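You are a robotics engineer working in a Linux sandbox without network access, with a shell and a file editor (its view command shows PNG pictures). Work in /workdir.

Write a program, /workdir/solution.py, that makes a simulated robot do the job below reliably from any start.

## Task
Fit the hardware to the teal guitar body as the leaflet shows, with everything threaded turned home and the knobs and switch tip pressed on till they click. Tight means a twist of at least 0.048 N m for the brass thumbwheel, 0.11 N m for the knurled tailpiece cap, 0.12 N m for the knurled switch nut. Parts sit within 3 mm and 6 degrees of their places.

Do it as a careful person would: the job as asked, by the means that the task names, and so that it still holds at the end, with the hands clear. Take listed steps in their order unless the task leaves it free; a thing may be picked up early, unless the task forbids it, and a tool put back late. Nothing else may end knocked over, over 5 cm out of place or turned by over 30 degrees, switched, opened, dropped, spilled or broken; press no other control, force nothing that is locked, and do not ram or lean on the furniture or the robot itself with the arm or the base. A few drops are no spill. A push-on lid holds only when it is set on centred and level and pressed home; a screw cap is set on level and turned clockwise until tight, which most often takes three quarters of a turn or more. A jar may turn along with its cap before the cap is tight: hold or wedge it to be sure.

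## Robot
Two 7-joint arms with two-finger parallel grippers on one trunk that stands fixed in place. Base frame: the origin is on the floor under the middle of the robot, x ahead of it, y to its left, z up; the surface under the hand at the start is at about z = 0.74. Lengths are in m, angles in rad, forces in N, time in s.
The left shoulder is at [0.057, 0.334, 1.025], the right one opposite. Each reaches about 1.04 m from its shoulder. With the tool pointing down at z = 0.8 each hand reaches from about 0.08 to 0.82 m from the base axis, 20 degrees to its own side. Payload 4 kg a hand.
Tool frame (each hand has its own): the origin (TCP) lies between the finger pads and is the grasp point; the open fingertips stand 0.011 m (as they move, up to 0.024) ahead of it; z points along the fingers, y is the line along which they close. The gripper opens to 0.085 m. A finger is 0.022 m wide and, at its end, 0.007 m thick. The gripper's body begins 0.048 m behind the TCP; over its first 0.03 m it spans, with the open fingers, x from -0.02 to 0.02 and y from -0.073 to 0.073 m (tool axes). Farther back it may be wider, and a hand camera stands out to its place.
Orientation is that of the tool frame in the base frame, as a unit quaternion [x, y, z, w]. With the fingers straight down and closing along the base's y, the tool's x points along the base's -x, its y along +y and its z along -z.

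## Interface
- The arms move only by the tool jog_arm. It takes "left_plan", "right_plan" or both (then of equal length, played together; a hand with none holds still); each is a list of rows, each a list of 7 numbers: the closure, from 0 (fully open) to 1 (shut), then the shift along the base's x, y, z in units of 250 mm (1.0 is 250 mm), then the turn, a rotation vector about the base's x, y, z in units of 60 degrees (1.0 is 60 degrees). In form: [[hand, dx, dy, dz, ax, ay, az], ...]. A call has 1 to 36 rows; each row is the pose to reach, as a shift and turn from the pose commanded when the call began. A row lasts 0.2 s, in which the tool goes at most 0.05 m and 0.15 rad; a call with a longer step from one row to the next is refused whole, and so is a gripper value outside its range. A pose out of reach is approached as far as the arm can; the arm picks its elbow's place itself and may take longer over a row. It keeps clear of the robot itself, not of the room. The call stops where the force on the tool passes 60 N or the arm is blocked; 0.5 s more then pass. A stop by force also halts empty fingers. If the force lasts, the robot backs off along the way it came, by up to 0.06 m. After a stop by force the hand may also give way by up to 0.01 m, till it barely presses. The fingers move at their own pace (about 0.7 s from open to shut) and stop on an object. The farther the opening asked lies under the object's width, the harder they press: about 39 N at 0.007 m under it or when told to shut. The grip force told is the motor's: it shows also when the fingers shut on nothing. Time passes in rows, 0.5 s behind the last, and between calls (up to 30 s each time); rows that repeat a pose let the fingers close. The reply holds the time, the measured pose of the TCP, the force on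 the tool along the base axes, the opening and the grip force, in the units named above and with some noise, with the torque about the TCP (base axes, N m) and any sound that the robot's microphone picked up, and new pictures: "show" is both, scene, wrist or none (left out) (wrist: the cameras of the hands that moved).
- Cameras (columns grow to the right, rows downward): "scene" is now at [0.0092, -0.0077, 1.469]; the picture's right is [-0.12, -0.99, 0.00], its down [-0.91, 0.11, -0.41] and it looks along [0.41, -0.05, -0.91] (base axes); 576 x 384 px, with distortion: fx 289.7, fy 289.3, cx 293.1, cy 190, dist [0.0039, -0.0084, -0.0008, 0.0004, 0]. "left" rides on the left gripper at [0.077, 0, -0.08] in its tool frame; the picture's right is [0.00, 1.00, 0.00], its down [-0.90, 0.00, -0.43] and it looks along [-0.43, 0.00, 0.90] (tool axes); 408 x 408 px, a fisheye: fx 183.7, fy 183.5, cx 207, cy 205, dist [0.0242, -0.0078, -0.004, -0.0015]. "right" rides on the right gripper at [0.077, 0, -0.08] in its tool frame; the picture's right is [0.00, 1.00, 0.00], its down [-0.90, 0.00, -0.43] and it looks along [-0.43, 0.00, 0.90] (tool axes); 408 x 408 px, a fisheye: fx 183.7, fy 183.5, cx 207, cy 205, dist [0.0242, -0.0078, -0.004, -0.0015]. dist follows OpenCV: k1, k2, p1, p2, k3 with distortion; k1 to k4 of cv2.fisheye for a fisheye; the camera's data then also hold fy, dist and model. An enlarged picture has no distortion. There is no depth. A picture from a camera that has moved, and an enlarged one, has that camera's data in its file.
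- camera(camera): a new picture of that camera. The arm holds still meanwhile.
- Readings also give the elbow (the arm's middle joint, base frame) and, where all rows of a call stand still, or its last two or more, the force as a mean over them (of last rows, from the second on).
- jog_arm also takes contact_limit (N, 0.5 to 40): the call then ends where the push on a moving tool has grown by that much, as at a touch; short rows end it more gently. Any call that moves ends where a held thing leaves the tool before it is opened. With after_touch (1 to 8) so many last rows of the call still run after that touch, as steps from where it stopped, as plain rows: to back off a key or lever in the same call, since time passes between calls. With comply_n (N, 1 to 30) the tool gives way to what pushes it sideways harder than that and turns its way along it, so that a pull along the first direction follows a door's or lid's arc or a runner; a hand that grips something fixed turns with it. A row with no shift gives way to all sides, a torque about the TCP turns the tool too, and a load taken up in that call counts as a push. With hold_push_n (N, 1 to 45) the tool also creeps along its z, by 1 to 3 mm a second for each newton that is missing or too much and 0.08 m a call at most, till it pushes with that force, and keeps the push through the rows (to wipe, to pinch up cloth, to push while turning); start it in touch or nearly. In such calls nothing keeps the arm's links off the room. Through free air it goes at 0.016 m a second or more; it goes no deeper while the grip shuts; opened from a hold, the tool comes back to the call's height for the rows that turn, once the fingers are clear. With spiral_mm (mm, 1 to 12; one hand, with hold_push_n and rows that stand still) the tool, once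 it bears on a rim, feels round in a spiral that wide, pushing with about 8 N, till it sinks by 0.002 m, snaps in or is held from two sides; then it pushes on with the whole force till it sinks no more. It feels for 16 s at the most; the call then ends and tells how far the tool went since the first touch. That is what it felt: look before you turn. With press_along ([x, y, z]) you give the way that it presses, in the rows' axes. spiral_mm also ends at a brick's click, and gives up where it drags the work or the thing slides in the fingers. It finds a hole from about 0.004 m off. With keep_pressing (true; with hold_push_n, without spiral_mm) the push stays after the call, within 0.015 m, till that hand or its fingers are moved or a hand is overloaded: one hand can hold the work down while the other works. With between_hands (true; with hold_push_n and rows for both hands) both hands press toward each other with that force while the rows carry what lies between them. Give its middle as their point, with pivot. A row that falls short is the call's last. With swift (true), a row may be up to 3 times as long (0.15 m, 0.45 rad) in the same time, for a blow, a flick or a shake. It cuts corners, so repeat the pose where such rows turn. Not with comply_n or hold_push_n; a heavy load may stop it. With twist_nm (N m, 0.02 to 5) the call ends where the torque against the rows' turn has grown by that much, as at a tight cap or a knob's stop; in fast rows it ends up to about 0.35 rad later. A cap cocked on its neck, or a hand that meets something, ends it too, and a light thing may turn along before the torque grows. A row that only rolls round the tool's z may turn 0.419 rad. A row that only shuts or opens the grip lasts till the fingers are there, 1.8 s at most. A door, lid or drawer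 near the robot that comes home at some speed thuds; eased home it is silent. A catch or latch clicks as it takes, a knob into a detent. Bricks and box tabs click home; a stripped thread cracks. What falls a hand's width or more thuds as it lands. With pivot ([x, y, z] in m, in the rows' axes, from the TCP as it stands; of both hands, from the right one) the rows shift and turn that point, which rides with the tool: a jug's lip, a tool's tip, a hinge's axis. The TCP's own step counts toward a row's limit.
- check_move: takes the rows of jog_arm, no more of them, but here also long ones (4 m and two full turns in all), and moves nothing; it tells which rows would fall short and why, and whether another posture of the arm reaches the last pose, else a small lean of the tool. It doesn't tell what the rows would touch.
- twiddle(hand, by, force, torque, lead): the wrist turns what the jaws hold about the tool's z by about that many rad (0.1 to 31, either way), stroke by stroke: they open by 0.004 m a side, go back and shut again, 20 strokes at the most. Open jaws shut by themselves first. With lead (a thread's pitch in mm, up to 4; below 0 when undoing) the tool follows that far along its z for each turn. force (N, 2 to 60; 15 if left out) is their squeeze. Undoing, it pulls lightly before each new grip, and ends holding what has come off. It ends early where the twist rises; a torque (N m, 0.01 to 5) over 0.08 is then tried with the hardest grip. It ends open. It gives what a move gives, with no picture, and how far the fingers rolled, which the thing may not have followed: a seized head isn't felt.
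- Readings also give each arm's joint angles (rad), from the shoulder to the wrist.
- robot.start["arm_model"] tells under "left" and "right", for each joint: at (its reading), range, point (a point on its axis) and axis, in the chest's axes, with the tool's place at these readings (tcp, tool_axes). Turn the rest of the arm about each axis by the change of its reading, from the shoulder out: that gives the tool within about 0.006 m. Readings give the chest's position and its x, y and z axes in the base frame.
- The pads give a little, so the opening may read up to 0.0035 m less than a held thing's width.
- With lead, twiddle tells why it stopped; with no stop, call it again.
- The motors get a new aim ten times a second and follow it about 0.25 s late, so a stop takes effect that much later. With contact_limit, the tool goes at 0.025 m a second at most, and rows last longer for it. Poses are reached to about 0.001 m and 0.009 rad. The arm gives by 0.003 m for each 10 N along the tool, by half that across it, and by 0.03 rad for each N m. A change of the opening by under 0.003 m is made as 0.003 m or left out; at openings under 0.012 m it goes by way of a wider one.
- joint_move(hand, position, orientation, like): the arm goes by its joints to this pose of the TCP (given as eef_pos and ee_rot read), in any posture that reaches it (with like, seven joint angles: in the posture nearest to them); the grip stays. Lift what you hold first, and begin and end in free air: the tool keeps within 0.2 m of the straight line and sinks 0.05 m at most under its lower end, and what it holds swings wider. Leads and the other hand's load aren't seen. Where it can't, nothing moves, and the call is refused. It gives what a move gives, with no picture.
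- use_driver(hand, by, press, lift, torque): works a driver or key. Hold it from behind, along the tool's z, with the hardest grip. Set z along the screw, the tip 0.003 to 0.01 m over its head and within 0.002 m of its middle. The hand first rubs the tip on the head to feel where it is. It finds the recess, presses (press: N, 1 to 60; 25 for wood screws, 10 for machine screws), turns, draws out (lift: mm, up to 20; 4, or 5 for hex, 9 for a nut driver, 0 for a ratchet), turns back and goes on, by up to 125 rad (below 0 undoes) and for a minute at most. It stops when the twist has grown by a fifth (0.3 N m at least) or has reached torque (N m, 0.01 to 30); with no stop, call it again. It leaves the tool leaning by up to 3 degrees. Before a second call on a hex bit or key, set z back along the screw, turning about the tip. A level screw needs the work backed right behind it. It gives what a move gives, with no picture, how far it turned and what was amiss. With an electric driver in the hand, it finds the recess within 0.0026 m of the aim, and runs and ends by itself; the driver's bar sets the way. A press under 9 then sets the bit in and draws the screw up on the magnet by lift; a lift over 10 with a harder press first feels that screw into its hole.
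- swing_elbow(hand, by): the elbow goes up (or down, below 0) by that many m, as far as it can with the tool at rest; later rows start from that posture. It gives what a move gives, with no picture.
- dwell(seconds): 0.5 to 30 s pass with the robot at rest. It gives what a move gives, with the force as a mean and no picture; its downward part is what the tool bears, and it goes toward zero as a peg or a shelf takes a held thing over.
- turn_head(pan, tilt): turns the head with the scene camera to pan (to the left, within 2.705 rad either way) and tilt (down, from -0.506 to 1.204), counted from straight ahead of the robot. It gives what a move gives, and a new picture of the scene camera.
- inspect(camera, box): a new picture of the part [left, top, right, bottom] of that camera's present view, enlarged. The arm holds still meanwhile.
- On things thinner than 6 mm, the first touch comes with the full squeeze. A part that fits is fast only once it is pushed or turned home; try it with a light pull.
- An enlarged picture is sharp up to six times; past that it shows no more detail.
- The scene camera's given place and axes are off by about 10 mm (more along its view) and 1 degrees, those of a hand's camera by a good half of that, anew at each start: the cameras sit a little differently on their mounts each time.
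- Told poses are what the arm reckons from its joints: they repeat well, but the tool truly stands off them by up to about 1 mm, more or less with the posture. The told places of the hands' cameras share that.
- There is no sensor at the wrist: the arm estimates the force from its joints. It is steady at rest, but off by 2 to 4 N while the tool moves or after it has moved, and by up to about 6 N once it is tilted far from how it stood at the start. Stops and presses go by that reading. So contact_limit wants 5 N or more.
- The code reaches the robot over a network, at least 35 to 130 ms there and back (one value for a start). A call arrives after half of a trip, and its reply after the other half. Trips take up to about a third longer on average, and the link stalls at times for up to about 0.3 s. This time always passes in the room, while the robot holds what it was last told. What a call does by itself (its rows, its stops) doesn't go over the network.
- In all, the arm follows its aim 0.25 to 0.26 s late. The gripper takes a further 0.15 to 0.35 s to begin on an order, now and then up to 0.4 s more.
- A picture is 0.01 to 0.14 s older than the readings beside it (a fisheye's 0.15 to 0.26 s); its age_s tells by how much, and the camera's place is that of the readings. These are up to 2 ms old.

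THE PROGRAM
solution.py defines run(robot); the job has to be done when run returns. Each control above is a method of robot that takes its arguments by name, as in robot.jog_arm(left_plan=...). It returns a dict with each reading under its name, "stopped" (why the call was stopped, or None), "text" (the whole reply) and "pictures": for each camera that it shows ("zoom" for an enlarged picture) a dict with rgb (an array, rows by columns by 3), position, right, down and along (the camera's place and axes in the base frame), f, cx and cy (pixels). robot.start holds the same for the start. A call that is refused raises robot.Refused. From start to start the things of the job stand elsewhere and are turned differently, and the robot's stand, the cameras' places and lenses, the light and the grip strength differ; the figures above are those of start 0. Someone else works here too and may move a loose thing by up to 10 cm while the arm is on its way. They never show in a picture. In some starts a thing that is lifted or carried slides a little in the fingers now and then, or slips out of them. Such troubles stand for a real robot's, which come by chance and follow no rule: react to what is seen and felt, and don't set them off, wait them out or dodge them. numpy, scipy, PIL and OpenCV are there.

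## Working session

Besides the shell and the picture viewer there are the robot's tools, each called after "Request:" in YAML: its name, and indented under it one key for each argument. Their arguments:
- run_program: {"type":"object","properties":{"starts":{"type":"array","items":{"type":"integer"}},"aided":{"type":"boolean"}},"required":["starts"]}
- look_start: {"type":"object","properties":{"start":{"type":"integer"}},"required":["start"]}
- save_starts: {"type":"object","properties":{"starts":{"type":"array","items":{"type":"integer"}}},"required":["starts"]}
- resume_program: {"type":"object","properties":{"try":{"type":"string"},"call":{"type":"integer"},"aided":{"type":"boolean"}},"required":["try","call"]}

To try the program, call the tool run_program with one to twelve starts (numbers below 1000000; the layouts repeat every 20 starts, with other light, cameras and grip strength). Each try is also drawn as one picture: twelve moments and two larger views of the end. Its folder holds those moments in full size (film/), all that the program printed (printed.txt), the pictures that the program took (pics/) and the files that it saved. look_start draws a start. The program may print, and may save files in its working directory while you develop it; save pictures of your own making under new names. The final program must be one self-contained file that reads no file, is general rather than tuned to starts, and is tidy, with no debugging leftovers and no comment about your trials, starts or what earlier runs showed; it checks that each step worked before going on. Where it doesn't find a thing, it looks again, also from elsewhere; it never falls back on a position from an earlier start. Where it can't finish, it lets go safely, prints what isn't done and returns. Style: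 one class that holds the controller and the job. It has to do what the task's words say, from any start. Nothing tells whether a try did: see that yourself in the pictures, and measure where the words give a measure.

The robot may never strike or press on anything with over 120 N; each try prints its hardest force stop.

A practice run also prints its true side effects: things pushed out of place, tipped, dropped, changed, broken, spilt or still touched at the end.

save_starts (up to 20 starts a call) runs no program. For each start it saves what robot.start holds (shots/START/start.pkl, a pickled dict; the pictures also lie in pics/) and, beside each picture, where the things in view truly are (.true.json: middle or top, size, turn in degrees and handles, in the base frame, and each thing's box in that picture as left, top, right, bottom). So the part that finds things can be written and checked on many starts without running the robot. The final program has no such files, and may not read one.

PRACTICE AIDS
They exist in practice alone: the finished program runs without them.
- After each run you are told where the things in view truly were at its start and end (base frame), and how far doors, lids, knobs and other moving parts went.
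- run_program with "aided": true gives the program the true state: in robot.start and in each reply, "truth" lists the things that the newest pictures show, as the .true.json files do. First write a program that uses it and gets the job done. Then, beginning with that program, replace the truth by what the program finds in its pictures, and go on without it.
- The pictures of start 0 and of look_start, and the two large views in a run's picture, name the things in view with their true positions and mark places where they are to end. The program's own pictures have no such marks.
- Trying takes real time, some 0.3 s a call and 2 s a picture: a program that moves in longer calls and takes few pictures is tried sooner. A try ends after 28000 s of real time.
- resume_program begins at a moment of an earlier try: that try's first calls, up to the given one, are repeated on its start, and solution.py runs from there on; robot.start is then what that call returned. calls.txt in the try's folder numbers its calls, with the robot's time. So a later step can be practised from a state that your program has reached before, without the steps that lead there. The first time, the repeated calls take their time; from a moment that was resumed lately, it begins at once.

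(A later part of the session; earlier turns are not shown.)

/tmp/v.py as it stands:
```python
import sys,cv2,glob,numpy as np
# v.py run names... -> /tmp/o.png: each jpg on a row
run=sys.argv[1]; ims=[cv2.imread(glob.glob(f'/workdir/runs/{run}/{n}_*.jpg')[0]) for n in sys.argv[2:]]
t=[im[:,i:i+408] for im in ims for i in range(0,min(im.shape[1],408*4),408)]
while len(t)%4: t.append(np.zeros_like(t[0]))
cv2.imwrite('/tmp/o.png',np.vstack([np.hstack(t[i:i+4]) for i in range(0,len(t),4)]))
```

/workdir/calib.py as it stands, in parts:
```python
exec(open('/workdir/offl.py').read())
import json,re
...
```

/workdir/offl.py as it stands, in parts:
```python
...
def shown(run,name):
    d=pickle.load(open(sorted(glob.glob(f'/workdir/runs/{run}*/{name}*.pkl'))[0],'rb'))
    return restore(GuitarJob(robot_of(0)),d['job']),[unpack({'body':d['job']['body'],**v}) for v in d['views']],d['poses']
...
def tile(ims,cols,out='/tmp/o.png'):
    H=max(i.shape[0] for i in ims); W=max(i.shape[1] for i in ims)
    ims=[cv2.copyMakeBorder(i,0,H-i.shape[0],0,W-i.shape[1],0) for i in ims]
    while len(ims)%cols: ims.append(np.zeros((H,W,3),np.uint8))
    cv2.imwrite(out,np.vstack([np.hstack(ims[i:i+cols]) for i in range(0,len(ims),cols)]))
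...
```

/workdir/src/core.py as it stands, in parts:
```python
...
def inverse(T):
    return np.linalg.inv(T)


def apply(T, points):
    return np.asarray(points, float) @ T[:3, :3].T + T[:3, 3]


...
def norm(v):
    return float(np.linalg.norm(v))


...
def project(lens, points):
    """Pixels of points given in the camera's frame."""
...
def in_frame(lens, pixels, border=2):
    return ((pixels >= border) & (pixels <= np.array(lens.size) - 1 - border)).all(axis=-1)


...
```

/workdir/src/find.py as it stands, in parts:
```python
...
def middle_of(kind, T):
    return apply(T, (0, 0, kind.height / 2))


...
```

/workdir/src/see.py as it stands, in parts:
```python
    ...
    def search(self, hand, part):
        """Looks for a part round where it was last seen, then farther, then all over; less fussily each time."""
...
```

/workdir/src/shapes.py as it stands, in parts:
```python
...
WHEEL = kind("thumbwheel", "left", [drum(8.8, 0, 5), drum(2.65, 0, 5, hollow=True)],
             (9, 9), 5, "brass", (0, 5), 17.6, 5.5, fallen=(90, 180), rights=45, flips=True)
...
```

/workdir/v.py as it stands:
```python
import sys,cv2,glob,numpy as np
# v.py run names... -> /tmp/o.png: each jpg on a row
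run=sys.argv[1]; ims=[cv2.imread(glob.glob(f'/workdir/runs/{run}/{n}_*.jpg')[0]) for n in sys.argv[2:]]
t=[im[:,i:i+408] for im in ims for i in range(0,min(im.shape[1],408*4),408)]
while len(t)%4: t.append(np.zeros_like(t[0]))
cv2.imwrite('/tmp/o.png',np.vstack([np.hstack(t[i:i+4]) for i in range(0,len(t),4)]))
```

```bash
cd /workdir && awk '/===== thumbwheel 6/,/RESULT 7/' runs/034_start42/log.txt | cut -c1-200 | head -75; grep -n "found thumbwheel" runs/034_start42/log.txt | head -3
```

```text
[961s 2714r #564] ===== thumbwheel 6
[973s 2728r #571] target [-0.79  0.5   0.27] 0.09 fit 0.75
[973s 2728r #571]   -> 075_target
[981s 2740r #577] examined thumbwheel [478.31 408.02 756.81] [0.01 0.17 0.46] tilt 0.00 fit 0.90 colour 0.00
[981s 2740r #577]   -> 076_examine
[985s 2747r #580] hover [0.25 0.   0.33] fit 0.95 yaw, tip 0.00 [-0. -0. -0.] cost 0.04 (27.6, 17.6) True depth 5.50
[985s 2747r #580]   -> 077_hover
[988s 2748r #582] gripped 17.00 35.70 short -0.19 [-0.24 -0.46  0.09 -0.1  -0.19 -0.06]
[992s 2752r #584]     jog_arm ['stopped in row 13 (left hand): the held thing left the tool; the commanded pose is now the measured one']
[992s 2752r #584] SETBACK the thumbwheel slipped out of the fingers 
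[1006s 2834r #596]   -> 078_search
[1032s 2936r #614]   -> 079_search
[1066s 2994r #638]   -> 080_search
[1086s 3052r #662]   -> 081_search
[1106s 3106r #686]   -> 082_search
[1124s 3136r #697] body refound [514.42 -14.48 782.58  -0.     0.     0.  ] 0.72
[1124s 3137r #697]   -> 083_body
[1124s 3137r #697] SETBACK the thumbwheel wasn't found 
[1138s 3214r #708]   -> 084_search
[1164s 3334r #726]   -> 085_search
[1204s 3379r #750]   -> 086_search
[1226s 3424r #774]   -> 087_search
[1244s 3463r #798]   -> 088_search
[1261s 3490r #809] body refound [514.29 -14.53 782.44   0.     0.    -0.  ] 0.72
[1261s 3491r #809]   -> 089_body
[1261s 3491r #809] SETBACK the thumbwheel wasn't found 
[1275s 3534r #820]   -> 090_search
[1298s 3630r #838] found thumbwheel [712.82 159.26 751.52] tilt 63.48 fit 0.76 effort 2
[1298s 3630r #838]   -> 091_search
[1331s 3655r #844] examined thumbwheel [713.14 158.94 748.63] [ 0.32 -0.32 -2.89] tilt 90.00 fit 0.50 colour 0.02
[1331s 3655r #844]   -> 092_examine
[1331s 3672r #844]   -> 093_search
[1348s 3722r #868]   -> 094_search
[1370s 3762r #892]   -> 095_search
[1386s 3813r #916]   -> 096_search
[1404s 3844r #927] body refound [514.22 -14.61 782.57  -0.    -0.    -0.  ] 0.71
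[1404s 3845r #927]   -> 097_body
[1404s 3845r #927] SETBACK the thumbwheel wasn't found 
[1418s 3904r #938]   -> 098_search
[1446s 4041r #956] found thumbwheel [714.08 173.16 744.52] tilt 71.82 fit 0.49 effort 2
[1446s 4041r #956]   -> 099_search
[1484s 4074r #962] examined thumbwheel [714.06 182.28 745.65] [-0.02  9.12  1.13] tilt 74.03 fit 0.46 colour 0.00
[1484s 4074r #962]   -> 100_examine
[1503s 4121r #968] examined thumbwheel [715.4 172.3 740.9] [ 1.34 -9.98 -4.76] tilt 81.08 fit 0.54 colour 0.00
[1503s 4121r #968]   -> 101_examine
[1503s 4151r #968] SETBACK the thumbwheel can't be slid 
[1530s 4183r #976] examined thumbwheel [715.65 172.44 741.6 ] [0.25 0.13 0.71] tilt 79.36 fit 0.61 colour 0.00
[1530s 4183r #976]   -> 102_examine
[1530s 4218r #976] SETBACK the thumbwheel can't be slid 
[1560s 4264r #984] examined thumbwheel [715.45 172.76 742.65] [-0.2   0.33  1.05] tilt 79.65 fit 0.61 colour 0.00
[1560s 4264r #984]   -> 103_examine
[1560s 4297r #984] SETBACK the thumbwheel can't be slid 
[1588s 4338r #992] examined thumbwheel [715.32 172.51 742.75] [-0.13 -0.25  0.1 ] tilt 78.27 fit 0.54 colour 0.00
[1588s 4338r #992]   -> 104_examine
[1588s 4375r #992] SETBACK the thumbwheel can't be slid 
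[1616s 4422r #1000] examined thumbwheel [715.17 172.39 740.22] [-0.15 -0.13 -2.54] tilt 82.77 fit 0.54 colour 0.00
[1616s 4422r #1000]   -> 105_examine
[1616s 4449r #1000] SETBACK the thumbwheel can't be slid 
[1643s 4501r #1008] examined thumbwheel [716.38 163.15 738.96] [ 1.21 -9.24 -1.26] tilt 81.98 fit 0.64 colour 0.00
[1643s 4502r #1008]   -> 106_examine
[1643s 4540r #1008] SETBACK the thumbwheel can't be slid 
[1672s 4591r #1016] examined thumbwheel [717.8  160.07 736.62] [ 1.42 -3.07 -2.34] tilt 76.75 fit 0.55 colour 0.00
[1672s 4591r #1016]   -> 107_examine
[1672s 4626r #1016] SETBACK the thumbwheel can't be slid 
[1701s 4673r #1024] examined thumbwheel [718.86 157.77 749.33] [ 1.07 -2.3  12.7 ] tilt 90.00 fit 0.57 colour 0.00
[1701s 4673r #1024]   -> 108_examine
[1701s 4696r #1024] SETBACK the thumbwheel can't be slid 
[1728s 4733r #1032] examined thumbwheel [718.75 169.56 756.08] [-0.11 11.79  6.76] tilt 90.00 fit 0.74 colour 0.00
[1728s 4733r #1032]   -> 109_examine
[1746s 4765r #1035] dragged [-27.85  -2.89   0.  ] [ 0.07 -0.02 -5.4 ] [2.7, 0.4, -1.9] cost 6.43
[1748s 4766r #1036] SETBACK there was no room for the fingers at the thumbwheel 
[1762s 4783r #1045] examined thumbwheel [690.55 166.05 762.45] [-0.35 -0.62  6.37] tilt 90.00 fit 0.16 colour 0.00
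[1762s 4783r #1045]   -> 110_examine
[1762s 4783r #1045] SETBACK the thumbwheel isn't where it was expected 
[1762s 4783r #1045] RESULT 6 thumbwheel plain False attempts 14 secs 801.90
8:[54s 206r #54] found thumbwheel [475.38 357.98 756.33] tilt 0.00 fit 0.85 effort 0
10:[54s 206r #54] found thumbwheel [478.3  407.85 756.34] tilt 0.00 fit 0.80 effort 0
267:[1298s 3630r #838] found thumbwheel [712.82 159.26 751.52] tilt 63.48 fit 0.76 effort 2
```

```bash
cd /workdir && cat > /tmp/t7.py <<'EOF'
exec(open('/workdir/offl.py').read())
ims=[]
for name in ('078','079','084','090'):
    j,views,poses=shown('034_start42',name)
    P=np.array([533,223,747.])
    part=[p for p in j.parts if p.kind is WHEEL and p.pose is None][0]
    print(name,len(views),middle_of(WHEEL,part.last_pose),j.body[:3,3],j.boards['left'][:3,3])
    for v in views:
        u=project(v.lens,apply(inverse(v.camera),P))
        if in_frame(v.lens,u,5):
            r=int(30*v.lens.fx/norm(apply(inverse(v.camera),P)))
            im=cv2.getRectSubPix(np.ascontiguousarray(v.rgb[:,:,::-1]),(2*r,2*r),tuple(map(float,u)))
            im=cv2.resize(im,(240,240),interpolation=cv2.INTER_CUBIC); cv2.putText(im,f'{name} {r/30:.1f}',(3,15),0,0.5,(0,0,255),1); ims.append(im)
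tile(ims[:18],6)
EOF
python3 /tmp/t7.py
```

```text
078 3 [528.33 168.09 803.44] [514.42 -14.96 782.88] [503.78 331.13 738.82]
079 12 [528.33 168.09 803.44] [514.42 -14.96 782.88] [503.78 331.13 738.82]
084 3 [528.33 168.09 803.44] [514.42 -14.48 782.58] [503.78 331.13 738.82]
090 3 [528.33 168.09 803.44] [514.29 -14.53 782.44] [503.78 331.13 738.82]
```

View /tmp/o.png

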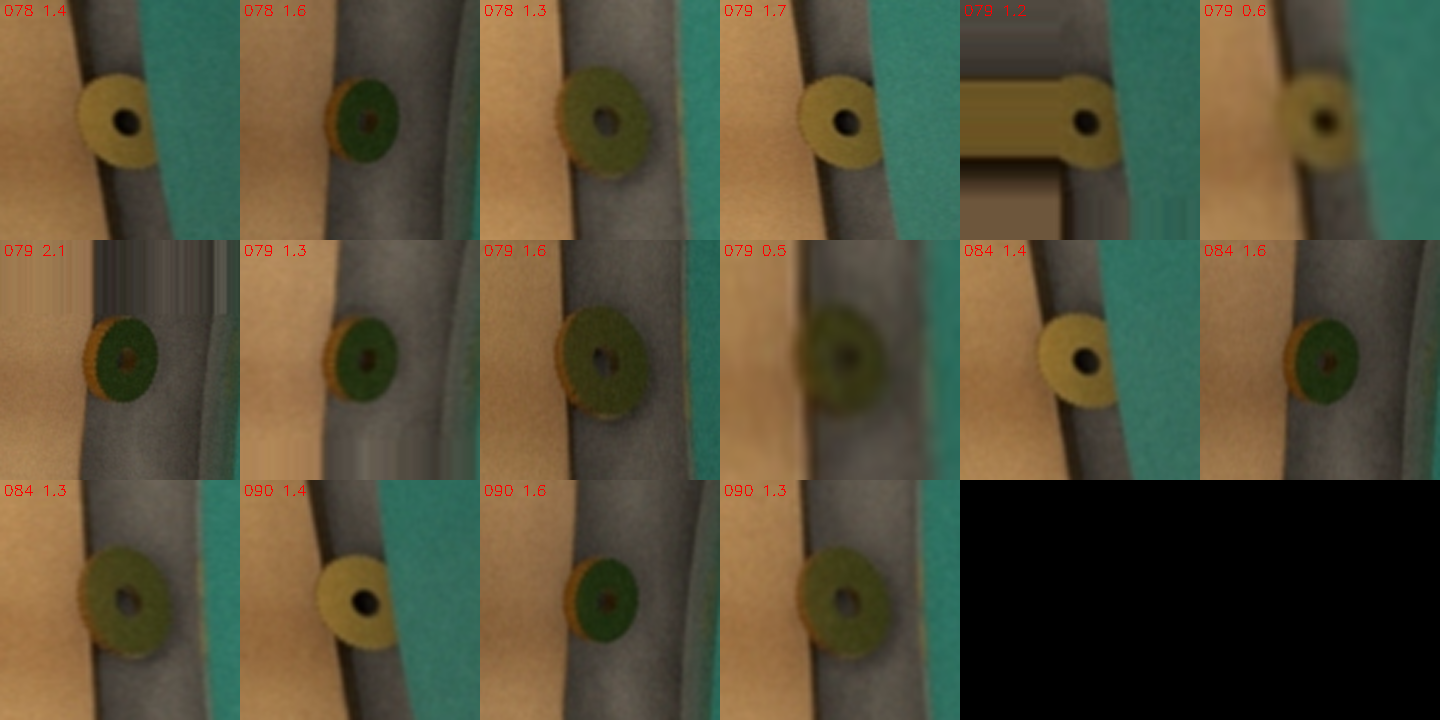

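```bash
cd /workdir && python3 v.py 034_start42 091 092 101 109; awk '/===== silver pickup 3/,/RESULT 3 /' runs/034_start39/log.txt | grep -v -E -- 'target' | cut -c1-190 | sed -n 1,200p | grep -v -- "->.*\(hover\|examine\)"
```

```text
[345s 772r #239] ===== silver pickup 3
[359s 813r #251] examined silver pickup [ 489.54 -259.4   761.13] [ 0.34 -0.54 -0.47] tilt 0.00 fit 0.76 colour 0.00
[367s 822r #254] hover [0.54 0.22 0.14] fit 0.89 yaw, tip 1.57 [-0. -0. -0.] cost 0.33 (47.6, 37.6) True depth 9.20
[370s 826r #256] gripped 37.90 39.60 short 0.50 [-0.14 -0.45 -0.59 -0.06 -0.06 -0.16]
[371s 827r #257] INJECT invert silver pickup
[371s 828r #257] setting down silver pickup lean 54.43 tilt 125.57 fall 0.00 yaw, tip -0.26 [ 0.95 -0.01 -0.  ] [ 452.22 -273.5   787.8 ] cost 2.54
[380s 836r #260] elbow lifted 87.71 [-0.833, 0.953, -0.436, 2.091, -0.983, 0.686, 1.199] [0.1  0.19 0.11]
[382s 838r #261] touched down -0.39 [-0.838, 0.993, -0.438, 2.086, -0.99, 0.668, 1.225] 37.90 [4.3, -0.7, 1.0]
[391s 846r #266] unwound [-0.887, 0.942, -0.379, 2.058, -0.895, 0.775, 1.175] [0.087, 0.25, -0.202, 1.599, 0.052, 1.3, 0.257]
[396s 856r #272] examined silver pickup [ 454.42 -260.26  760.81] [-4.19 -9.22 -5.1 ] tilt 0.00 fit 0.15 colour 0.00
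[396s 856r #272] SETBACK the silver pickup isn't where it was expected 
[410s 1488r #283] found silver pickup [ 453.47 -271.75  768.75] tilt 1.40 fit 0.52 effort 2
[410s 1488r #283]   -> 032_search
[447s 1532r #289] examined silver pickup [ 453.5  -272.16  769.11] [ 0.04 -0.41  0.37] tilt 2.77 fit 0.55 colour 0.00
[447s 1584r #289] found silver pickup [ 454.98 -266.64  765.22] tilt 90.00 fit 0.63 effort 1
[447s 1584r #289]   -> 034_search
[467s 1617r #295] examined silver pickup [ 455.01 -266.61  765.65] [0.02 0.03 0.43] tilt 90.00 fit 0.64 colour 0.00
[479s 1651r #301] examined silver pickup [ 454.11 -267.76  765.7 ] [-0.89 -1.15  0.05] tilt 90.00 fit 0.58 colour 0.00
[479s 1652r #301] SETBACK the silver pickup isn't where it was expected 
[496s 1705r #312] found silver pickup [ 454.58 -267.    765.71] tilt 90.00 fit 0.68 effort 1
[496s 1706r #312]   -> 037_search
[509s 1730r #318] examined silver pickup [ 454.61 -266.83  765.64] [ 0.03  0.17 -0.07] tilt 90.00 fit 0.63 colour 0.00
[520s 1760r #324] examined silver pickup [ 454.62 -266.8   765.89] [0.   0.03 0.25] tilt 90.00 fit 0.67 colour 0.00
[528s 1770r #327] hover [ 0.01 -0.18  0.24] fit 0.83 yaw, tip -0.27 [-0. -0.  0.] cost 14.31 (37.7, 27.7) False depth 7.80
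[531s 1773r #329] gripped 28.10 40.60 short 0.37 [-0.61 -0.14 -0.48 -0.14 -0.08  0.12]
[532s 1775r #330] setting down silver pickup lean 54.43 tilt 35.57 fall 0.00 yaw, tip 0.79 [0.95 0.   0.  ] [ 479.4  -332.12  790.32] cost 0.42
[539s 1781r #333] touched down 0.41 [-0.347, 1.201, -0.122, 1.103, -0.314, 1.696, 1.141] 28.10 [4.1, -2.0, 2.5]
[546s 1785r #337] unwound [-0.358, 1.215, -0.12, 1.011, -0.309, 1.777, 1.127] [0.091, 0.246, -0.199, 1.602, 0.054, 1.297, 0.258]
[552s 1813r #343] examined silver pickup [ 466.67 -317.96  758.97] [ 7.49 -7.38 -1.84] tilt 2.06 fit 0.67 colour 0.00
[552s 1814r #343] RESULT inverted silver pickup True 3
[552s 1814r #343] SETBACK injected inversion 
[567s 1857r #351] examined silver pickup [ 466.47 -318.32  759.21] [-0.19 -0.36  0.24] tilt 180.00 fit 0.60 colour 0.00
[567s 1857r #351] SETBACK the silver pickup isn't where it was expected 
[584s 1926r #362] found silver pickup [ 466.54 -317.8   759.58] tilt 180.00 fit 0.59 effort 1
[584s 1927r #362]   -> 043_search
[601s 1963r #368] examined silver pickup [ 466.87 -317.8   759.17] [ 0.33  0.   -0.41] tilt 179.26 fit 0.61 colour 0.00
[612s 2003r #374] examined silver pickup [ 466.81 -317.98  759.34] [-0.05 -0.19  0.17] tilt 179.01 fit 0.63 colour 0.00
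[622s 2018r #377] hover [-0.31 -0.8   0.14] fit 0.81 yaw, tip 0.79 [ 0.02  0.   -0.  ] cost 30.02 (47.6, 37.6) False depth 8.00
[625s 2021r #379] gripped 37.90 38.70 short -0.46 [-0.13  0.02  0.04  0.12  0.05 -0.05]
[626s 2023r #380] setting down silver pickup lean 54.43 tilt 125.57 fall 0.00 yaw, tip -0.26 [ 0.95 -0.01 -0.  ] [ 452.06 -274.18  788.01] cost 2.54
[633s 2031r #383] touched down -0.24 [-0.923, 1.037, -0.569, 2.08, -0.857, 0.572, 1.1] 37.90 [3.2, -1.6, -1.2]
[643s 2037r #388] unwound [-0.967, 0.977, -0.506, 2.047, -0.771, 0.7, 1.056] [0.101, 0.246, -0.182, 1.602, 0.047, 1.297, 0.262]
[650s 2074r #394] examined silver pickup [ 459.07 -242.67  762.86] [-0.18  7.87 -3.05] tilt 90.53 fit 0.53 colour 0.00
[650s 2075r #394] SETBACK the silver pickup isn't where it was expected 
[666s 2163r #405] found silver pickup [ 462.95 -238.75  760.34] tilt 180.00 fit 0.58 effort 1
[666s 2163r #405]   -> 048_search
[685s 2202r #411] examined silver pickup [ 463.34 -238.96  759.12] [ 0.38 -0.21 -1.21] tilt 178.19 fit 0.65 colour 0.00
[697s 2237r #417] examined silver pickup [ 463.21 -238.73  759.32] [-0.12  0.23  0.2 ] tilt 180.00 fit 0.60 colour 0.00
[707s 2249r #420] hover [-1.11 -0.12 -0.04] fit 0.83 yaw, tip -0.26 [ 0.  0. -0.] cost 30.11 (47.6, 37.6) False depth 8.00
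[710s 2253r #422] gripped 37.90 39.40 short -0.14 [-0.07 -0.17 -0.06  0.04  0.06 -0.17]
[711s 2255r #423] setting down silver pickup lean 54.43 tilt 125.57 fall 0.00 yaw, tip 0.52 [-0.95 -0.01 -0.  ] [ 446.25 -289.49  788.07] cost 2.77
[718s 2261r #426] elbow lifted 83.08 [1.119, 0.934, 0.476, 2.142, 0.988, 0.653, -1.203] [ 0.4   0.02 -0.24]
[720s 2263r #427] touched down -0.88 [1.127, 0.976, 0.478, 2.133, 0.993, 0.635, -1.232] 37.90 [1.3, -1.1, -0.2]
[728s 2268r #432] unwound [1.173, 0.92, 0.415, 2.103, 0.895, 0.749, -1.178] [0.068, 0.253, -0.229, 1.597, 0.061, 1.3, 0.248]
[735s 2317r #438] examined silver pickup [ 464.99 -320.28  759.92] [ 6.45 -9.56 -5.99] tilt 180.00 fit 0.49 colour 0.00
[735s 2317r #438] SETBACK the silver pickup isn't where it was expected 
[753s 2370r #449] found silver pickup [ 464.03 -320.84  759.59] tilt 180.00 fit 0.58 effort 1
[753s 2371r #449]   -> 053_search
[768s 2404r #455] examined silver pickup [ 463.89 -320.26  759.32] [-0.15  0.58 -0.26] tilt 178.50 fit 0.64 colour 0.00
[779s 2442r #461] examined silver pickup [ 463.91 -320.32  759.1 ] [ 0.02 -0.06 -0.22] tilt 178.47 fit 0.66 colour 0.00
[789s 2455r #464] hover [-0.65 -0.5   0.17] fit 0.74 yaw, tip 0.52 [ 0.03 -0.01 -0.  ] cost 29.95 (47.6, 37.6) False depth 8.00
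[793s 2458r #466] gripped 37.90 39.50 short -0.14 [-0.08 -0.21 -0.07 -0.11  0.22 -0.02]
[794s 2461r #467] setting down silver pickup lean 54.43 tilt 125.57 fall 0.00 yaw, tip -0.26 [ 0.95 -0.01 -0.  ] [ 452.12 -274.29  788.08] cost 2.55
[801s 2466r #470] elbow lifted 76.28 [-0.84, 0.958, -0.45, 2.089, -0.972, 0.677, 1.19] [0.09 0.42 0.3 ]
[803s 2467r #471] touched down -0.70 [-0.845, 0.995, -0.45, 2.084, -0.974, 0.658, 1.215] 37.90 [2.6, -1.4, -1.6]
[812s 2472r #476] unwound [-0.899, 0.942, -0.396, 2.063, -0.892, 0.757, 1.171] [0.087, 0.251, -0.199, 1.595, 0.049, 1.302, 0.264]
[819s 2506r #482] examined silver pickup [ 462.83 -245.34  762.86] [ 4.39  6.16 -3.05] tilt 92.68 fit 0.41 colour 0.00
[819s 2506r #482] SETBACK the silver pickup isn't where it was expected 
[835s 2575r #493] found silver pickup [ 461.36 -241.19  759.88] tilt 180.00 fit 0.61 effort 1
[835s 2575r #493]   -> 058_search
[854s 2612r #499] examined silver pickup [ 460.91 -242.12  758.97] [-0.45 -0.93 -0.9 ] tilt 179.55 fit 0.72 colour 0.00
[868s 2653r #505] examined silver pickup [ 461.47 -241.31  759.71] [0.57 0.81 0.74] tilt 177.68 fit 0.63 colour 0.00
[877s 2663r #508] hover [-0.36  0.06 -0.41] fit 0.77 yaw, tip -0.27 [ 0.03 -0.03 -0.  ] cost 30.18 (47.6, 37.6) False depth 8.00
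[881s 2667r #510] gripped 37.90 40.10 short -0.11 [ 0.11  0.24 -0.28 -0.01  0.03  0.03]
[882s 2669r #511] setting down silver pickup lean 54.43 tilt 125.57 fall 0.00 yaw, tip 0.52 [-0.95 -0.01  0.  ] [ 446.3  -289.26  788.2 ] cost 2.77
[888s 2675r #514] elbow lifted 66.03 [1.126, 0.935, 0.482, 2.145, 0.995, 0.646, -1.211] [-0.02 -0.13 -0.55]
[890s 2677r #515] touched down -0.70 [1.127, 0.976, 0.478, 2.133, 0.995, 0.635, -1.229] 37.90 [0.9, 0.1, -0.5]
[898s 2683r #520] unwound [1.173, 0.922, 0.415, 2.105, 0.897, 0.747, -1.175] [0.056, 0.253, -0.241, 1.599, 0.059, 1.3, 0.244]
[905s 2711r #526] examined silver pickup [ 466.85 -320.    767.69] [ 7.47 -9.22  1.78] tilt 87.32 fit 0.50 colour 0.00
[905s 2711r #526] SETBACK the silver pickup isn't where it was expected 
[920s 2769r #537] found silver pickup [ 463.91 -321.63  759.25] tilt 180.00 fit 0.61 effort 1
[920s 2769r #537]   -> 063_search
[936s 2798r #543] examined silver pickup [ 464.   -321.07  758.95] [ 0.09  0.56 -0.3 ] tilt 180.00 fit 0.65 colour 0.00
[946s 2833r #549] examined silver pickup [ 464.04 -320.93  759.37] [0.04 0.14 0.43] tilt 180.00 fit 0.60 colour 0.00
[956s 2846r #552] hover [-0.36 -0.8   0.29] fit 0.76 yaw, tip 0.52 [ 0.  0. -0.] cost 29.93 (47.6, 37.6) False depth 8.00
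[959s 2849r #554] gripped 37.90 40.20 short -0.27 [-0.34 -0.24  0.05 -0.09 -0.13 -0.05]
[960s 2851r #555] setting down silver pickup lean 54.43 tilt 125.57 fall 0.00 yaw, tip -0.26 [ 0.95 -0.01 -0.  ] [ 451.82 -274.11  788.  ] cost 2.54
[967s 2857r #558] elbow lifted 73.55 [-0.82, 0.949, -0.421, 2.094, -0.998, 0.695, 1.213] [-0.13  0.31 -0.22]
[969s 2858r #559] touched down -0.25 [-0.822, 0.984, -0.421, 2.086, -1.004, 0.675, 1.236] 37.90 [2.1, -0.8, -1.9]
[978s 2864r #564] unwound [-0.867, 0.932, -0.358, 2.051, -0.897, 0.792, 1.178] [0.098, 0.248, -0.187, 1.6, 0.047, 1.297, 0.264]
[985s 2892r #570] examined silver pickup [ 463.01 -243.06  761.4 ] [ 3.67  7.64 -4.52] tilt 91.90 fit 0.40 colour 0.00
[985s 2892r #570] SETBACK the silver pickup isn't where it was expected 
[1001s 2937r #581] found silver pickup [ 462.32 -239.24  760.05] tilt 180.00 fit 0.59 effort 1
[1001s 2937r #581]   -> 068_search
[1015s 2965r #587] examined silver pickup [ 462.75 -239.33  759.27] [ 0.42 -0.09 -0.78] tilt 178.59 fit 0.65 colour 0.00
[1026s 2995r #593] examined silver pickup [ 462.79 -239.42  759.29] [ 0.05 -0.09  0.02] tilt 177.85 fit 0.65 colour 0.00
[1035s 3007r #596] hover [-0.65  0.22 -0.17] fit 0.76 yaw, tip -0.25 [ 0.03  0.02 -0.  ] cost 30.12 (47.6, 37.6) False depth 8.00
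[1038s 3010r #598] gripped 37.90 39.30 short -0.14 [ 0.05  0.09  0.05 -0.1  -0.07 -0.05]
[1040s 3012r #599] setting down silver pickup lean 54.43 tilt 125.57 fall 0.00 yaw, tip 0.52 [-0.95 -0.01  0.  ] [ 446.37 -289.53  788.01] cost 2.77
[1046s 3017r #602] touched down -0.51 [1.124, 0.97, 0.48, 2.138, 0.997, 0.628, -1.23] 37.90 [1.0, 0.1, 2.3]
[1054s 3023r #607] unwound [1.171, 0.918, 0.415, 2.108, 0.899, 0.742, -1.178] [0.051, 0.251, -0.246, 1.599, 0.061, 1.299, 0.243]
[1061s 3059r #613] examined silver pickup [ 464.26 -321.42  760.38] [  5.75 -10.92  -5.54] tilt 180.00 fit 0.47 colour 0.00
[1061s 3059r #613] SETBACK the silver pickup isn't where it was expected 
[1061s 3059r #613] RESULT 3 silver pickup ['invert'] False attempts 14 secs 715.60
```

View /tmp/o.png

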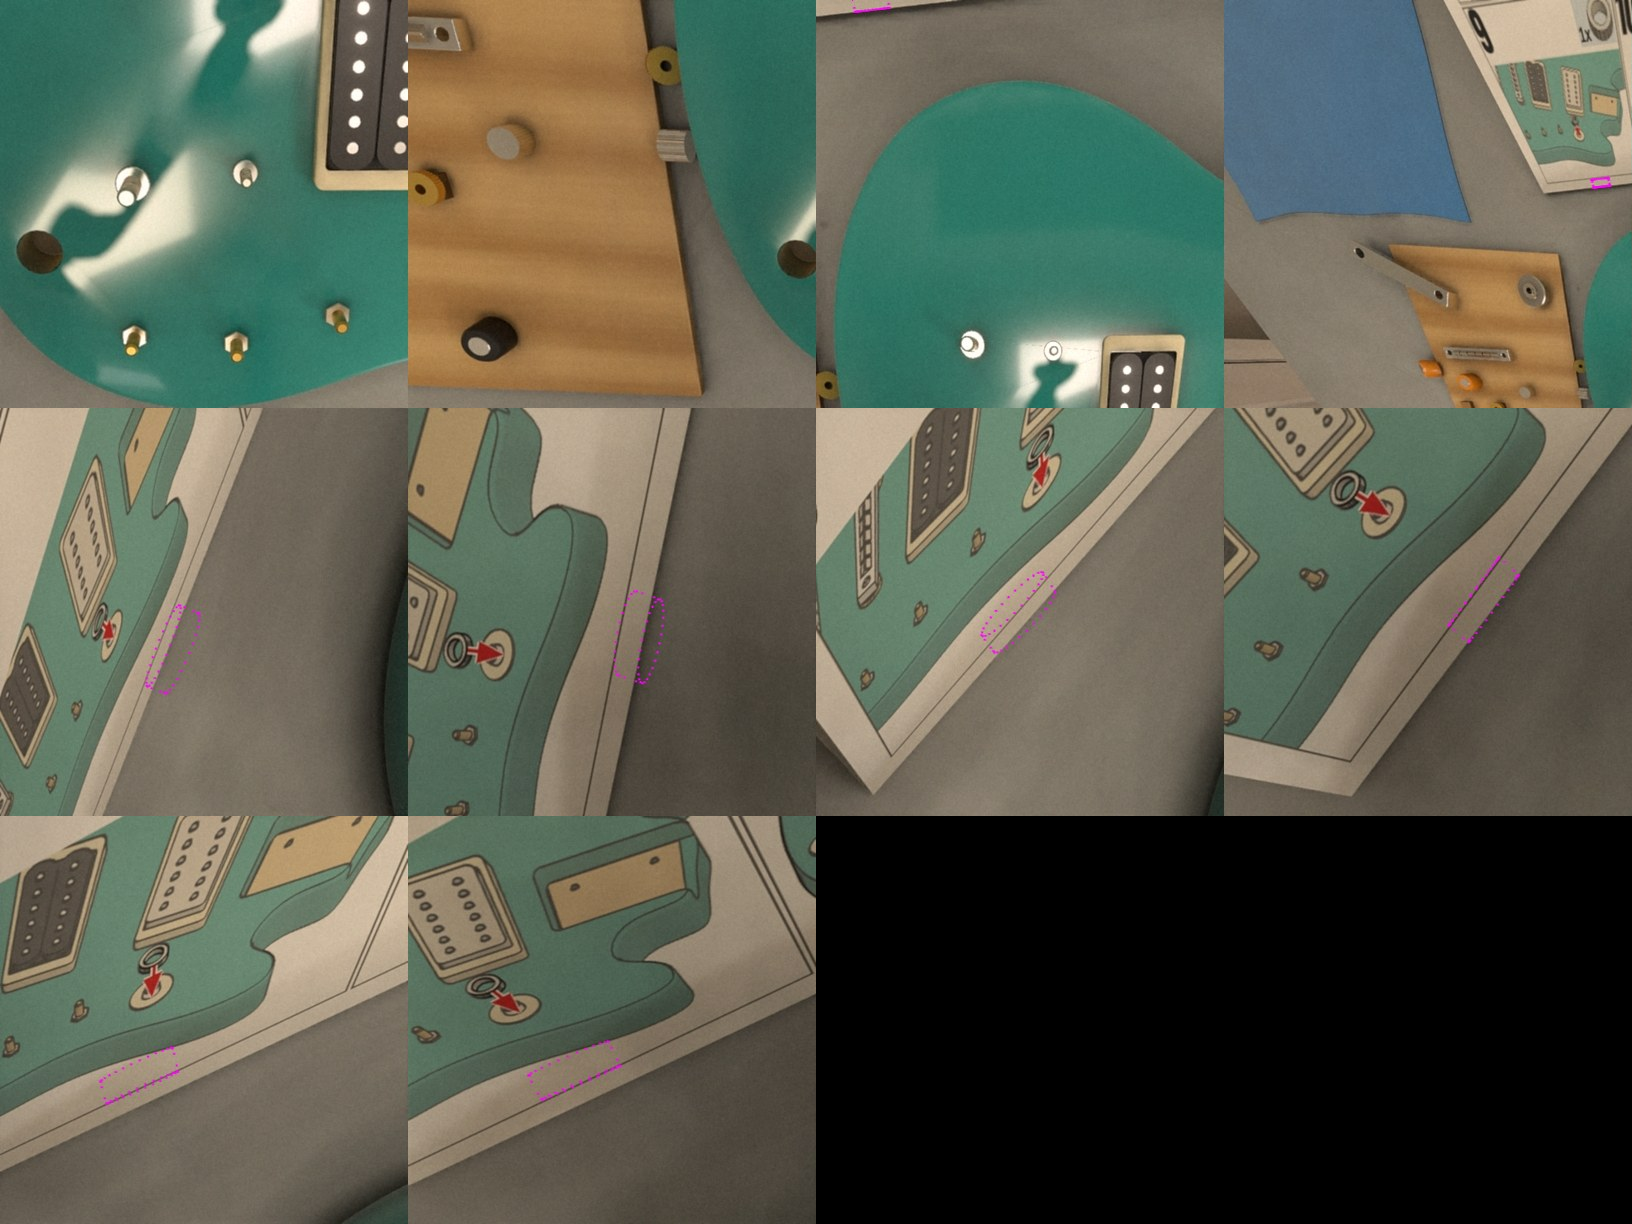

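```bash
cd /workdir && cat > /tmp/s1.py <<'EOF'
import re,glob,collections
out=collections.defaultdict(list)
for f in sorted(glob.glob('/workdir/runs/03[34]_start*/log.txt')):
    L=open(f).read().split('\n')
    for i,l in enumerate(L):
        m=re.search(r'setting down (.*) lean ([\d.]+) tilt ([\d.]+) fall ([\d.]+) yaw, tip \S+ \[(.*?)\]',l)
        if m and float(m[3])>20:
            tip=list(map(float,m[5].split())); way='side' if abs(tip[0])>abs(tip[1]) else 'pitch'
            res='?'
            for k in L[i+1:i+30]:
                e=re.search(r'hover .* fit ([\d.]+)',k)
                g=re.search(r'examined %s .* tilt ([\d.]+) fit ([\d.]+)'%m[1],k)
                if g and float(g[2])>0.6: res=round(float(g[1])); break
                if 'setting down' in k: break
            out[f.split('/')[3][:3],m[1],way,int(round(float(m[3])/10)*10)].append(res)
for k in sorted(out,key=lambda k:k[1:]): print(k,out[k])
EOF
python3 /tmp/s1.py; for s in 32 33 34 35 36 37 38 39 40 41 42 43; do tail -1 runs/034_start$s/log.txt | cut -c1-60; done;  cat runs/034_start*/log.txt | grep SETBACK | sed -E 's/^\[[^]]*\] SETBACK//' | cut -c1-90| sort | uniq -c | sort -rn
```

```text
('033', 'amber knob', 'pitch', 90) [90, 90]
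('033', 'black knob', 'pitch', 30) [0, 0]
('034', 'black pickup', 'pitch', 90) [90, 90]
('033', 'black pickup', 'side', 40) [0]
('034', 'black pickup', 'side', 40) [0, 0, 0, 0, 0, 0, 0, 0]
('034', 'black pickup', 'side', 130) [0, 90, 180, 90, 180, 180, 179, 90, 90, 90]
('033', 'saddle bridge', 'pitch', 180) [169, 180, 180, 180, 180, 180, 180, 180, 180, 180, '?']
('034', 'saddle bridge', 'side', 130) [0, 0, 4, 0, 5, 180, 180, 5, 180, 82, 0]
('034', 'silver pickup', 'pitch', 90) [90, 90, 90, 91, 90]
('034', 'silver pickup', 'side', 40) [5, 0, 2, 180, 0, 2, 2, 0, 2, 1, 0, 0, 3, 0]
('034', 'silver pickup', 'side', 130) [180, 91, 3, 90, '?', 173, 178, 90, 180, 5, 178, 7, 90, 178, 178, 180, 180, 179, '?', 90, 178, 88, 180, '?', 179, 90, 0, 0]
('033', 'switch tip', 'pitch', 90) [90, 90, 90]
('034', 'switch tip', 'pitch', 90) [90, 90, 90, 90, 90]
('033', 'tailpiece', 'side', 40) [0]
('034', 'tailpiece', 'side', 40) [8]
('033', 'tailpiece cap', 'pitch', 20) [0, 0, 0, 0]
('033', 'tailpiece cap', 'pitch', 30) [0, 0, 0, 0, 90]
('033', 'tailpiece cap', 'pitch', 100) [90]
('033', 'tailpiece cap', 'pitch', 110) [90]
('033', 'tailpiece cap', 'pitch', 120) [90]
('033', 'thumbwheel', 'pitch', 40) [0, 0]
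('034', 'thumbwheel', 'pitch', 40) [0, 0]
('033', 'thumbwheel', 'pitch', 100) [90, 180, 90]
('034', 'thumbwheel', 'pitch', 100) [90, 180, 180, 90]
('034', 'thumbwheel', 'pitch', 170) [180]
('033', 'thumbwheel', 'pitch', 180) [180, 0, 180]
('034', 'thumbwheel', 'pitch', 180) [180, 180, 180]
[2248s 4523r #1230] RESULT 19 switch tip ['any'] True attemp
[2847s 5472r #1710] RESULT 13 switch washer ['late', 'any'] 
[1712s 6499r #1020] RESULT 3 silver pickup ['invert'] True a
[2148s 5329r #1176] RESULT 13 switch washer ['late', 'any'] 
[2883s 5445r #1514] RESULT 19 switch tip ['any'] True attemp
[2238s 4400r #1206] RESULT 19 switch tip ['any'] True attemp
[2733s 5198r #1520] RESULT 19 switch tip ['any'] True attemp
[2218s 4989r #1239] RESULT 13 switch washer ['late', 'any'] 
[2049s 4758r #1080] RESULT 19 switch tip ['any'] True attemp
[2298s 5963r #1308] RESULT 13 switch washer ['late', 'any'] 
[2122s 5403r #1172] RESULT 7 thumbwheel plain False attempts
[2406s 4681r #1393] RESULT 19 switch tip ['any'] True attemp
     76  the edge beside the washer wasn't made out 
     50  injected drop 
     35  the silver pickup isn't where it was expected 
     22  the thumbwheel can't be slid 
     22  injected inversion 
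     10  the switch washer was missed 
      9  the saddle bridge lies the other way round 
      7  the black pickup isn't where it was expected 
      6  the silver pickup lies the other way round 
      5  the switch washer isn't in its place 
      5  the silver pickup wasn't found 
      3  the thumbwheel wasn't found 
      3  the thumbwheel isn't where it was expected 
      3  the foam pad isn't in its place 
      2  there was no room for the fingers at the thumbwheel 
      2  the thumbwheel slipped out of the fingers 
      2  the thumbwheel slides over its thread and must be turned over 
      2  the thumbwheel isn't in its place 
      2  the switch washer wasn't found 
      2  the switch tip lies the other way round 
      2  the switch tip isn't in its place 
      2  the pickup ring isn't where it was expected 
      2  the black pickup slipped out of the fingers 
      1  the tailpiece isn't where it was expected 
      1  the tailpiece isn't in its place 
      1  the switch washer slipped out of the fingers 
      1  the silver pickup slipped out of the fingers 
      1  the silver pickup isn't in its place 
      1  the silver pickup has moved 
      1  the saddle bridge slipped out of the fingers 
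      1  the saddle bridge isn't where it was expected 
      1  the pickup ring isn't in its place 
      1  the foam pad slipped out of the fingers 
      1  the body has moved 
      1  the black pickup lies the other way round 
      1  the black pickup isn't in its place 
      1  the black pickup has moved 
      1  the amber knob isn't in its place 
```

```bash
cd /workdir && awk '/===== silver pickup 3/,/RESULT 3 /' runs/034_start34/log.txt | grep -v -E -- 'target|unwound|elbow|touched' | cut -c1-150 | grep -v -- "->.*\(hover\|examine\)" | head -70
```

```text
[408s 897r #280] ===== silver pickup 3
[423s 946r #292] examined silver pickup [ 490.21 -308.43  761.08] [0.03 0.21 0.25] tilt 0.00 fit 0.74 colour 0.00
[433s 954r #295] hover [-0.   -0.26  0.17] fit 0.82 yaw, tip 1.57 [-0. -0.  0.] cost 0.36 (47.6, 37.6) True depth 9.20
[437s 957r #297] gripped 38.10 22.60 short -0.08 [-0.25  0.03  0.18  0.07 -0.15  0.35]
[438s 958r #298] INJECT invert silver pickup
[438s 959r #298] setting down silver pickup lean 54.43 tilt 125.57 fall 0.00 yaw, tip -0.26 [ 0.95 -0.01 -0.  ] [ 433.28 -322.71  786.75] cost 2.76
[462s 999r #312] examined silver pickup [ 434.82 -310.01  760.17] [-4.88 -8.96 -5.14] tilt 0.00 fit 0.18 colour 0.00
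[462s 1000r #312] SETBACK the silver pickup isn't where it was expected 
[478s 1739r #323] found silver pickup [ 433.62 -317.76  756.24] tilt 8.94 fit 0.43 effort 1
[478s 1739r #323]   -> 038_search
[515s 1780r #329] examined silver pickup [ 433.32 -317.88  761.68] [-0.3  -0.11  5.44] tilt 9.94 fit 0.55 colour 0.00
[515s 1780r #329]   -> 040_search
[531s 3352r #347] found silver pickup [ 436.36 -315.48  763.75] tilt 90.68 fit 0.60 effort 1
[531s 3353r #347]   -> 041_search
[566s 3385r #353] examined silver pickup [ 434.81 -315.22  764.77] [-1.56  0.26  1.03] tilt 91.18 fit 0.59 colour 0.00
[566s 3385r #353]   -> 043_search
[580s 3466r #377]   -> 044_search
[611s 3528r #401] found silver pickup [695.3  107.81 756.18] tilt 0.00 fit 0.46 effort 1
[611s 3529r #401]   -> 045_search
[629s 3551r #407] examined silver pickup [696.44 107.87 754.21] [ 1.14  0.06 -1.97] tilt 6.95 fit 0.53 colour 1.00
[629s 3551r #407]   -> 047_search
[645s 3618r #431]   -> 048_search
[669s 3641r #442] body refound [460.84  -8.5  782.83  -0.    -0.     0.  ] 0.72
[669s 3641r #442]   -> 049_body
[669s 3641r #442] SETBACK the silver pickup wasn't found 
[684s 3677r #453] found silver pickup [ 433.52 -317.82  755.72] tilt 8.24 fit 0.44 effort 1
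[684s 3677r #453]   -> 050_search
[698s 3701r #459] examined silver pickup [ 433.96 -316.34  756.69] [0.44 1.48 0.97] tilt 5.73 fit 0.52 colour 0.00
[698s 4015r #459] found silver pickup [ 432.64 -321.55  765.97] tilt 12.37 fit 0.40 effort 2
[698s 4016r #459]   -> 052_search
[732s 4051r #465] examined silver pickup [ 431.53 -321.27  755.97] [ -1.11   0.28 -10.  ] tilt 3.94 fit 0.35 colour 0.00
[732s 4082r #465] found silver pickup [ 433.52 -317.82  755.72] tilt 8.24 fit 0.44 effort 1
[732s 4082r #465]   -> 054_search
[751s 4116r #471] examined silver pickup [ 433.03 -318.14  761.91] [-0.49 -0.32  6.2 ] tilt 9.61 fit 0.52 colour 0.00
[751s 4116r #471]   -> 056_search
[769s 4867r #489] found silver pickup [ 436.14 -315.34  763.63] tilt 90.66 fit 0.57 effort 2
[769s 4867r #489]   -> 057_search
[806s 4891r #495] examined silver pickup [ 435.14 -315.66  764.42] [-1.   -0.32  0.78] tilt 90.00 fit 0.52 colour 0.00
[806s 4912r #495] found silver pickup [ 435.68 -316.    763.66] tilt 90.00 fit 0.55 effort 1
[806s 4913r #495]   -> 059_search
[831s 4939r #501] examined silver pickup [ 436.18 -316.18  754.22] [ 0.5  -0.19 -9.44] tilt 0.00 fit 0.40 colour 0.00
[831s 4939r #501]   -> 061_search
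[847s 4997r #525] found silver pickup [ 568.56 -304.59  761.2 ] tilt 2.01 fit 0.38 effort 1
[847s 4997r #525]   -> 062_search
[874s 5021r #531] examined silver pickup [ 569.56 -303.95  756.84] [ 1.    0.64 -4.36] tilt 7.65 fit 0.31 colour 0.00
[874s 5021r #531]   -> 064_search
[888s 5052r #555]   -> 065_search
[908s 5110r #579]   -> 066_search
[932s 5143r #590] body refound [460.77  -8.58 782.96  -0.    -0.     0.  ] 0.71
[932s 5143r #590]   -> 067_body
[932s 5143r #590] SETBACK the silver pickup wasn't found 
[948s 5182r #601] found silver pickup [ 434.12 -317.41  754.8 ] tilt 6.50 fit 0.42 effort 1
[948s 5182r #601]   -> 068_search
[965s 5202r #607] examined silver pickup [ 433.03 -316.69  757.16] [-1.09  0.72  2.36] tilt 9.66 fit 0.45 colour 0.00
[965s 5359r #607] found silver pickup [ 432.87 -321.84  753.53] tilt 6.60 fit 0.41 effort 2
[965s 5359r #607]   -> 070_search
[1000s 5391r #613] examined silver pickup [ 433.23 -314.59  755.28] [0.36 7.25 1.75] tilt 0.00 fit 0.41 colour 0.00
[1000s 5411r #613] found silver pickup [ 435.22 -315.59  764.01] tilt 88.22 fit 0.56 effort 1
[1000s 5411r #613]   -> 072_search
[1023s 5425r #619] examined silver pickup [ 435.65 -314.21  761.15] [ 0.42  1.38 -2.87] tilt 85.63 fit 0.71 colour 0.00
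[1032s 5435r #625] examined silver pickup [ 435.54 -315.31  763.82] [-0.11 -1.1   2.68] tilt 90.00 fit 0.52 colour 0.00
[1038s 5441r #628] hover [-1.06 -0.13  0.06] fit 0.87 yaw, tip -0.27 [ 0.  0. -0.] cost 14.28 (37.7, 27.7) False depth 7.80
[1041s 5443r #630] gripped 28.00 23.10 short -0.09 [ 0.64 -0.07 -0.15 -0.15  0.1  -0.24]
[1042s 5444r #631] setting down silver pickup lean 54.43 tilt 35.57 fall 0.00 yaw, tip -0.26 [-0.95 -0.   -0.  ] [ 468.   -332.17  789.52] cost 0.59
[1062s 5475r #644] examined silver pickup [ 467.08 -351.63  751.5 ] [ 6.99  9.11 -8.71] tilt 0.00 fit 0.44 colour 0.00
[1062s 5475r #644] SETBACK the silver pickup isn't where it was expected 
[1080s 5496r #655] found silver pickup [ 463.72 -348.8   758.27] tilt 3.46 fit 0.64 effort 1
[1080s 5496r #655]   -> 077_search
[1091s 5508r #661] examined silver pickup [ 463.62 -349.22  758.24] [-0.09 -0.41 -0.04] tilt 0.00 fit 0.60 colour 0.00
[1101s 5522r #667] examined silver pickup [ 463.48 -349.19  758.83] [-0.14  0.02  0.59] tilt 1.61 fit 0.67 colour 0.00
```

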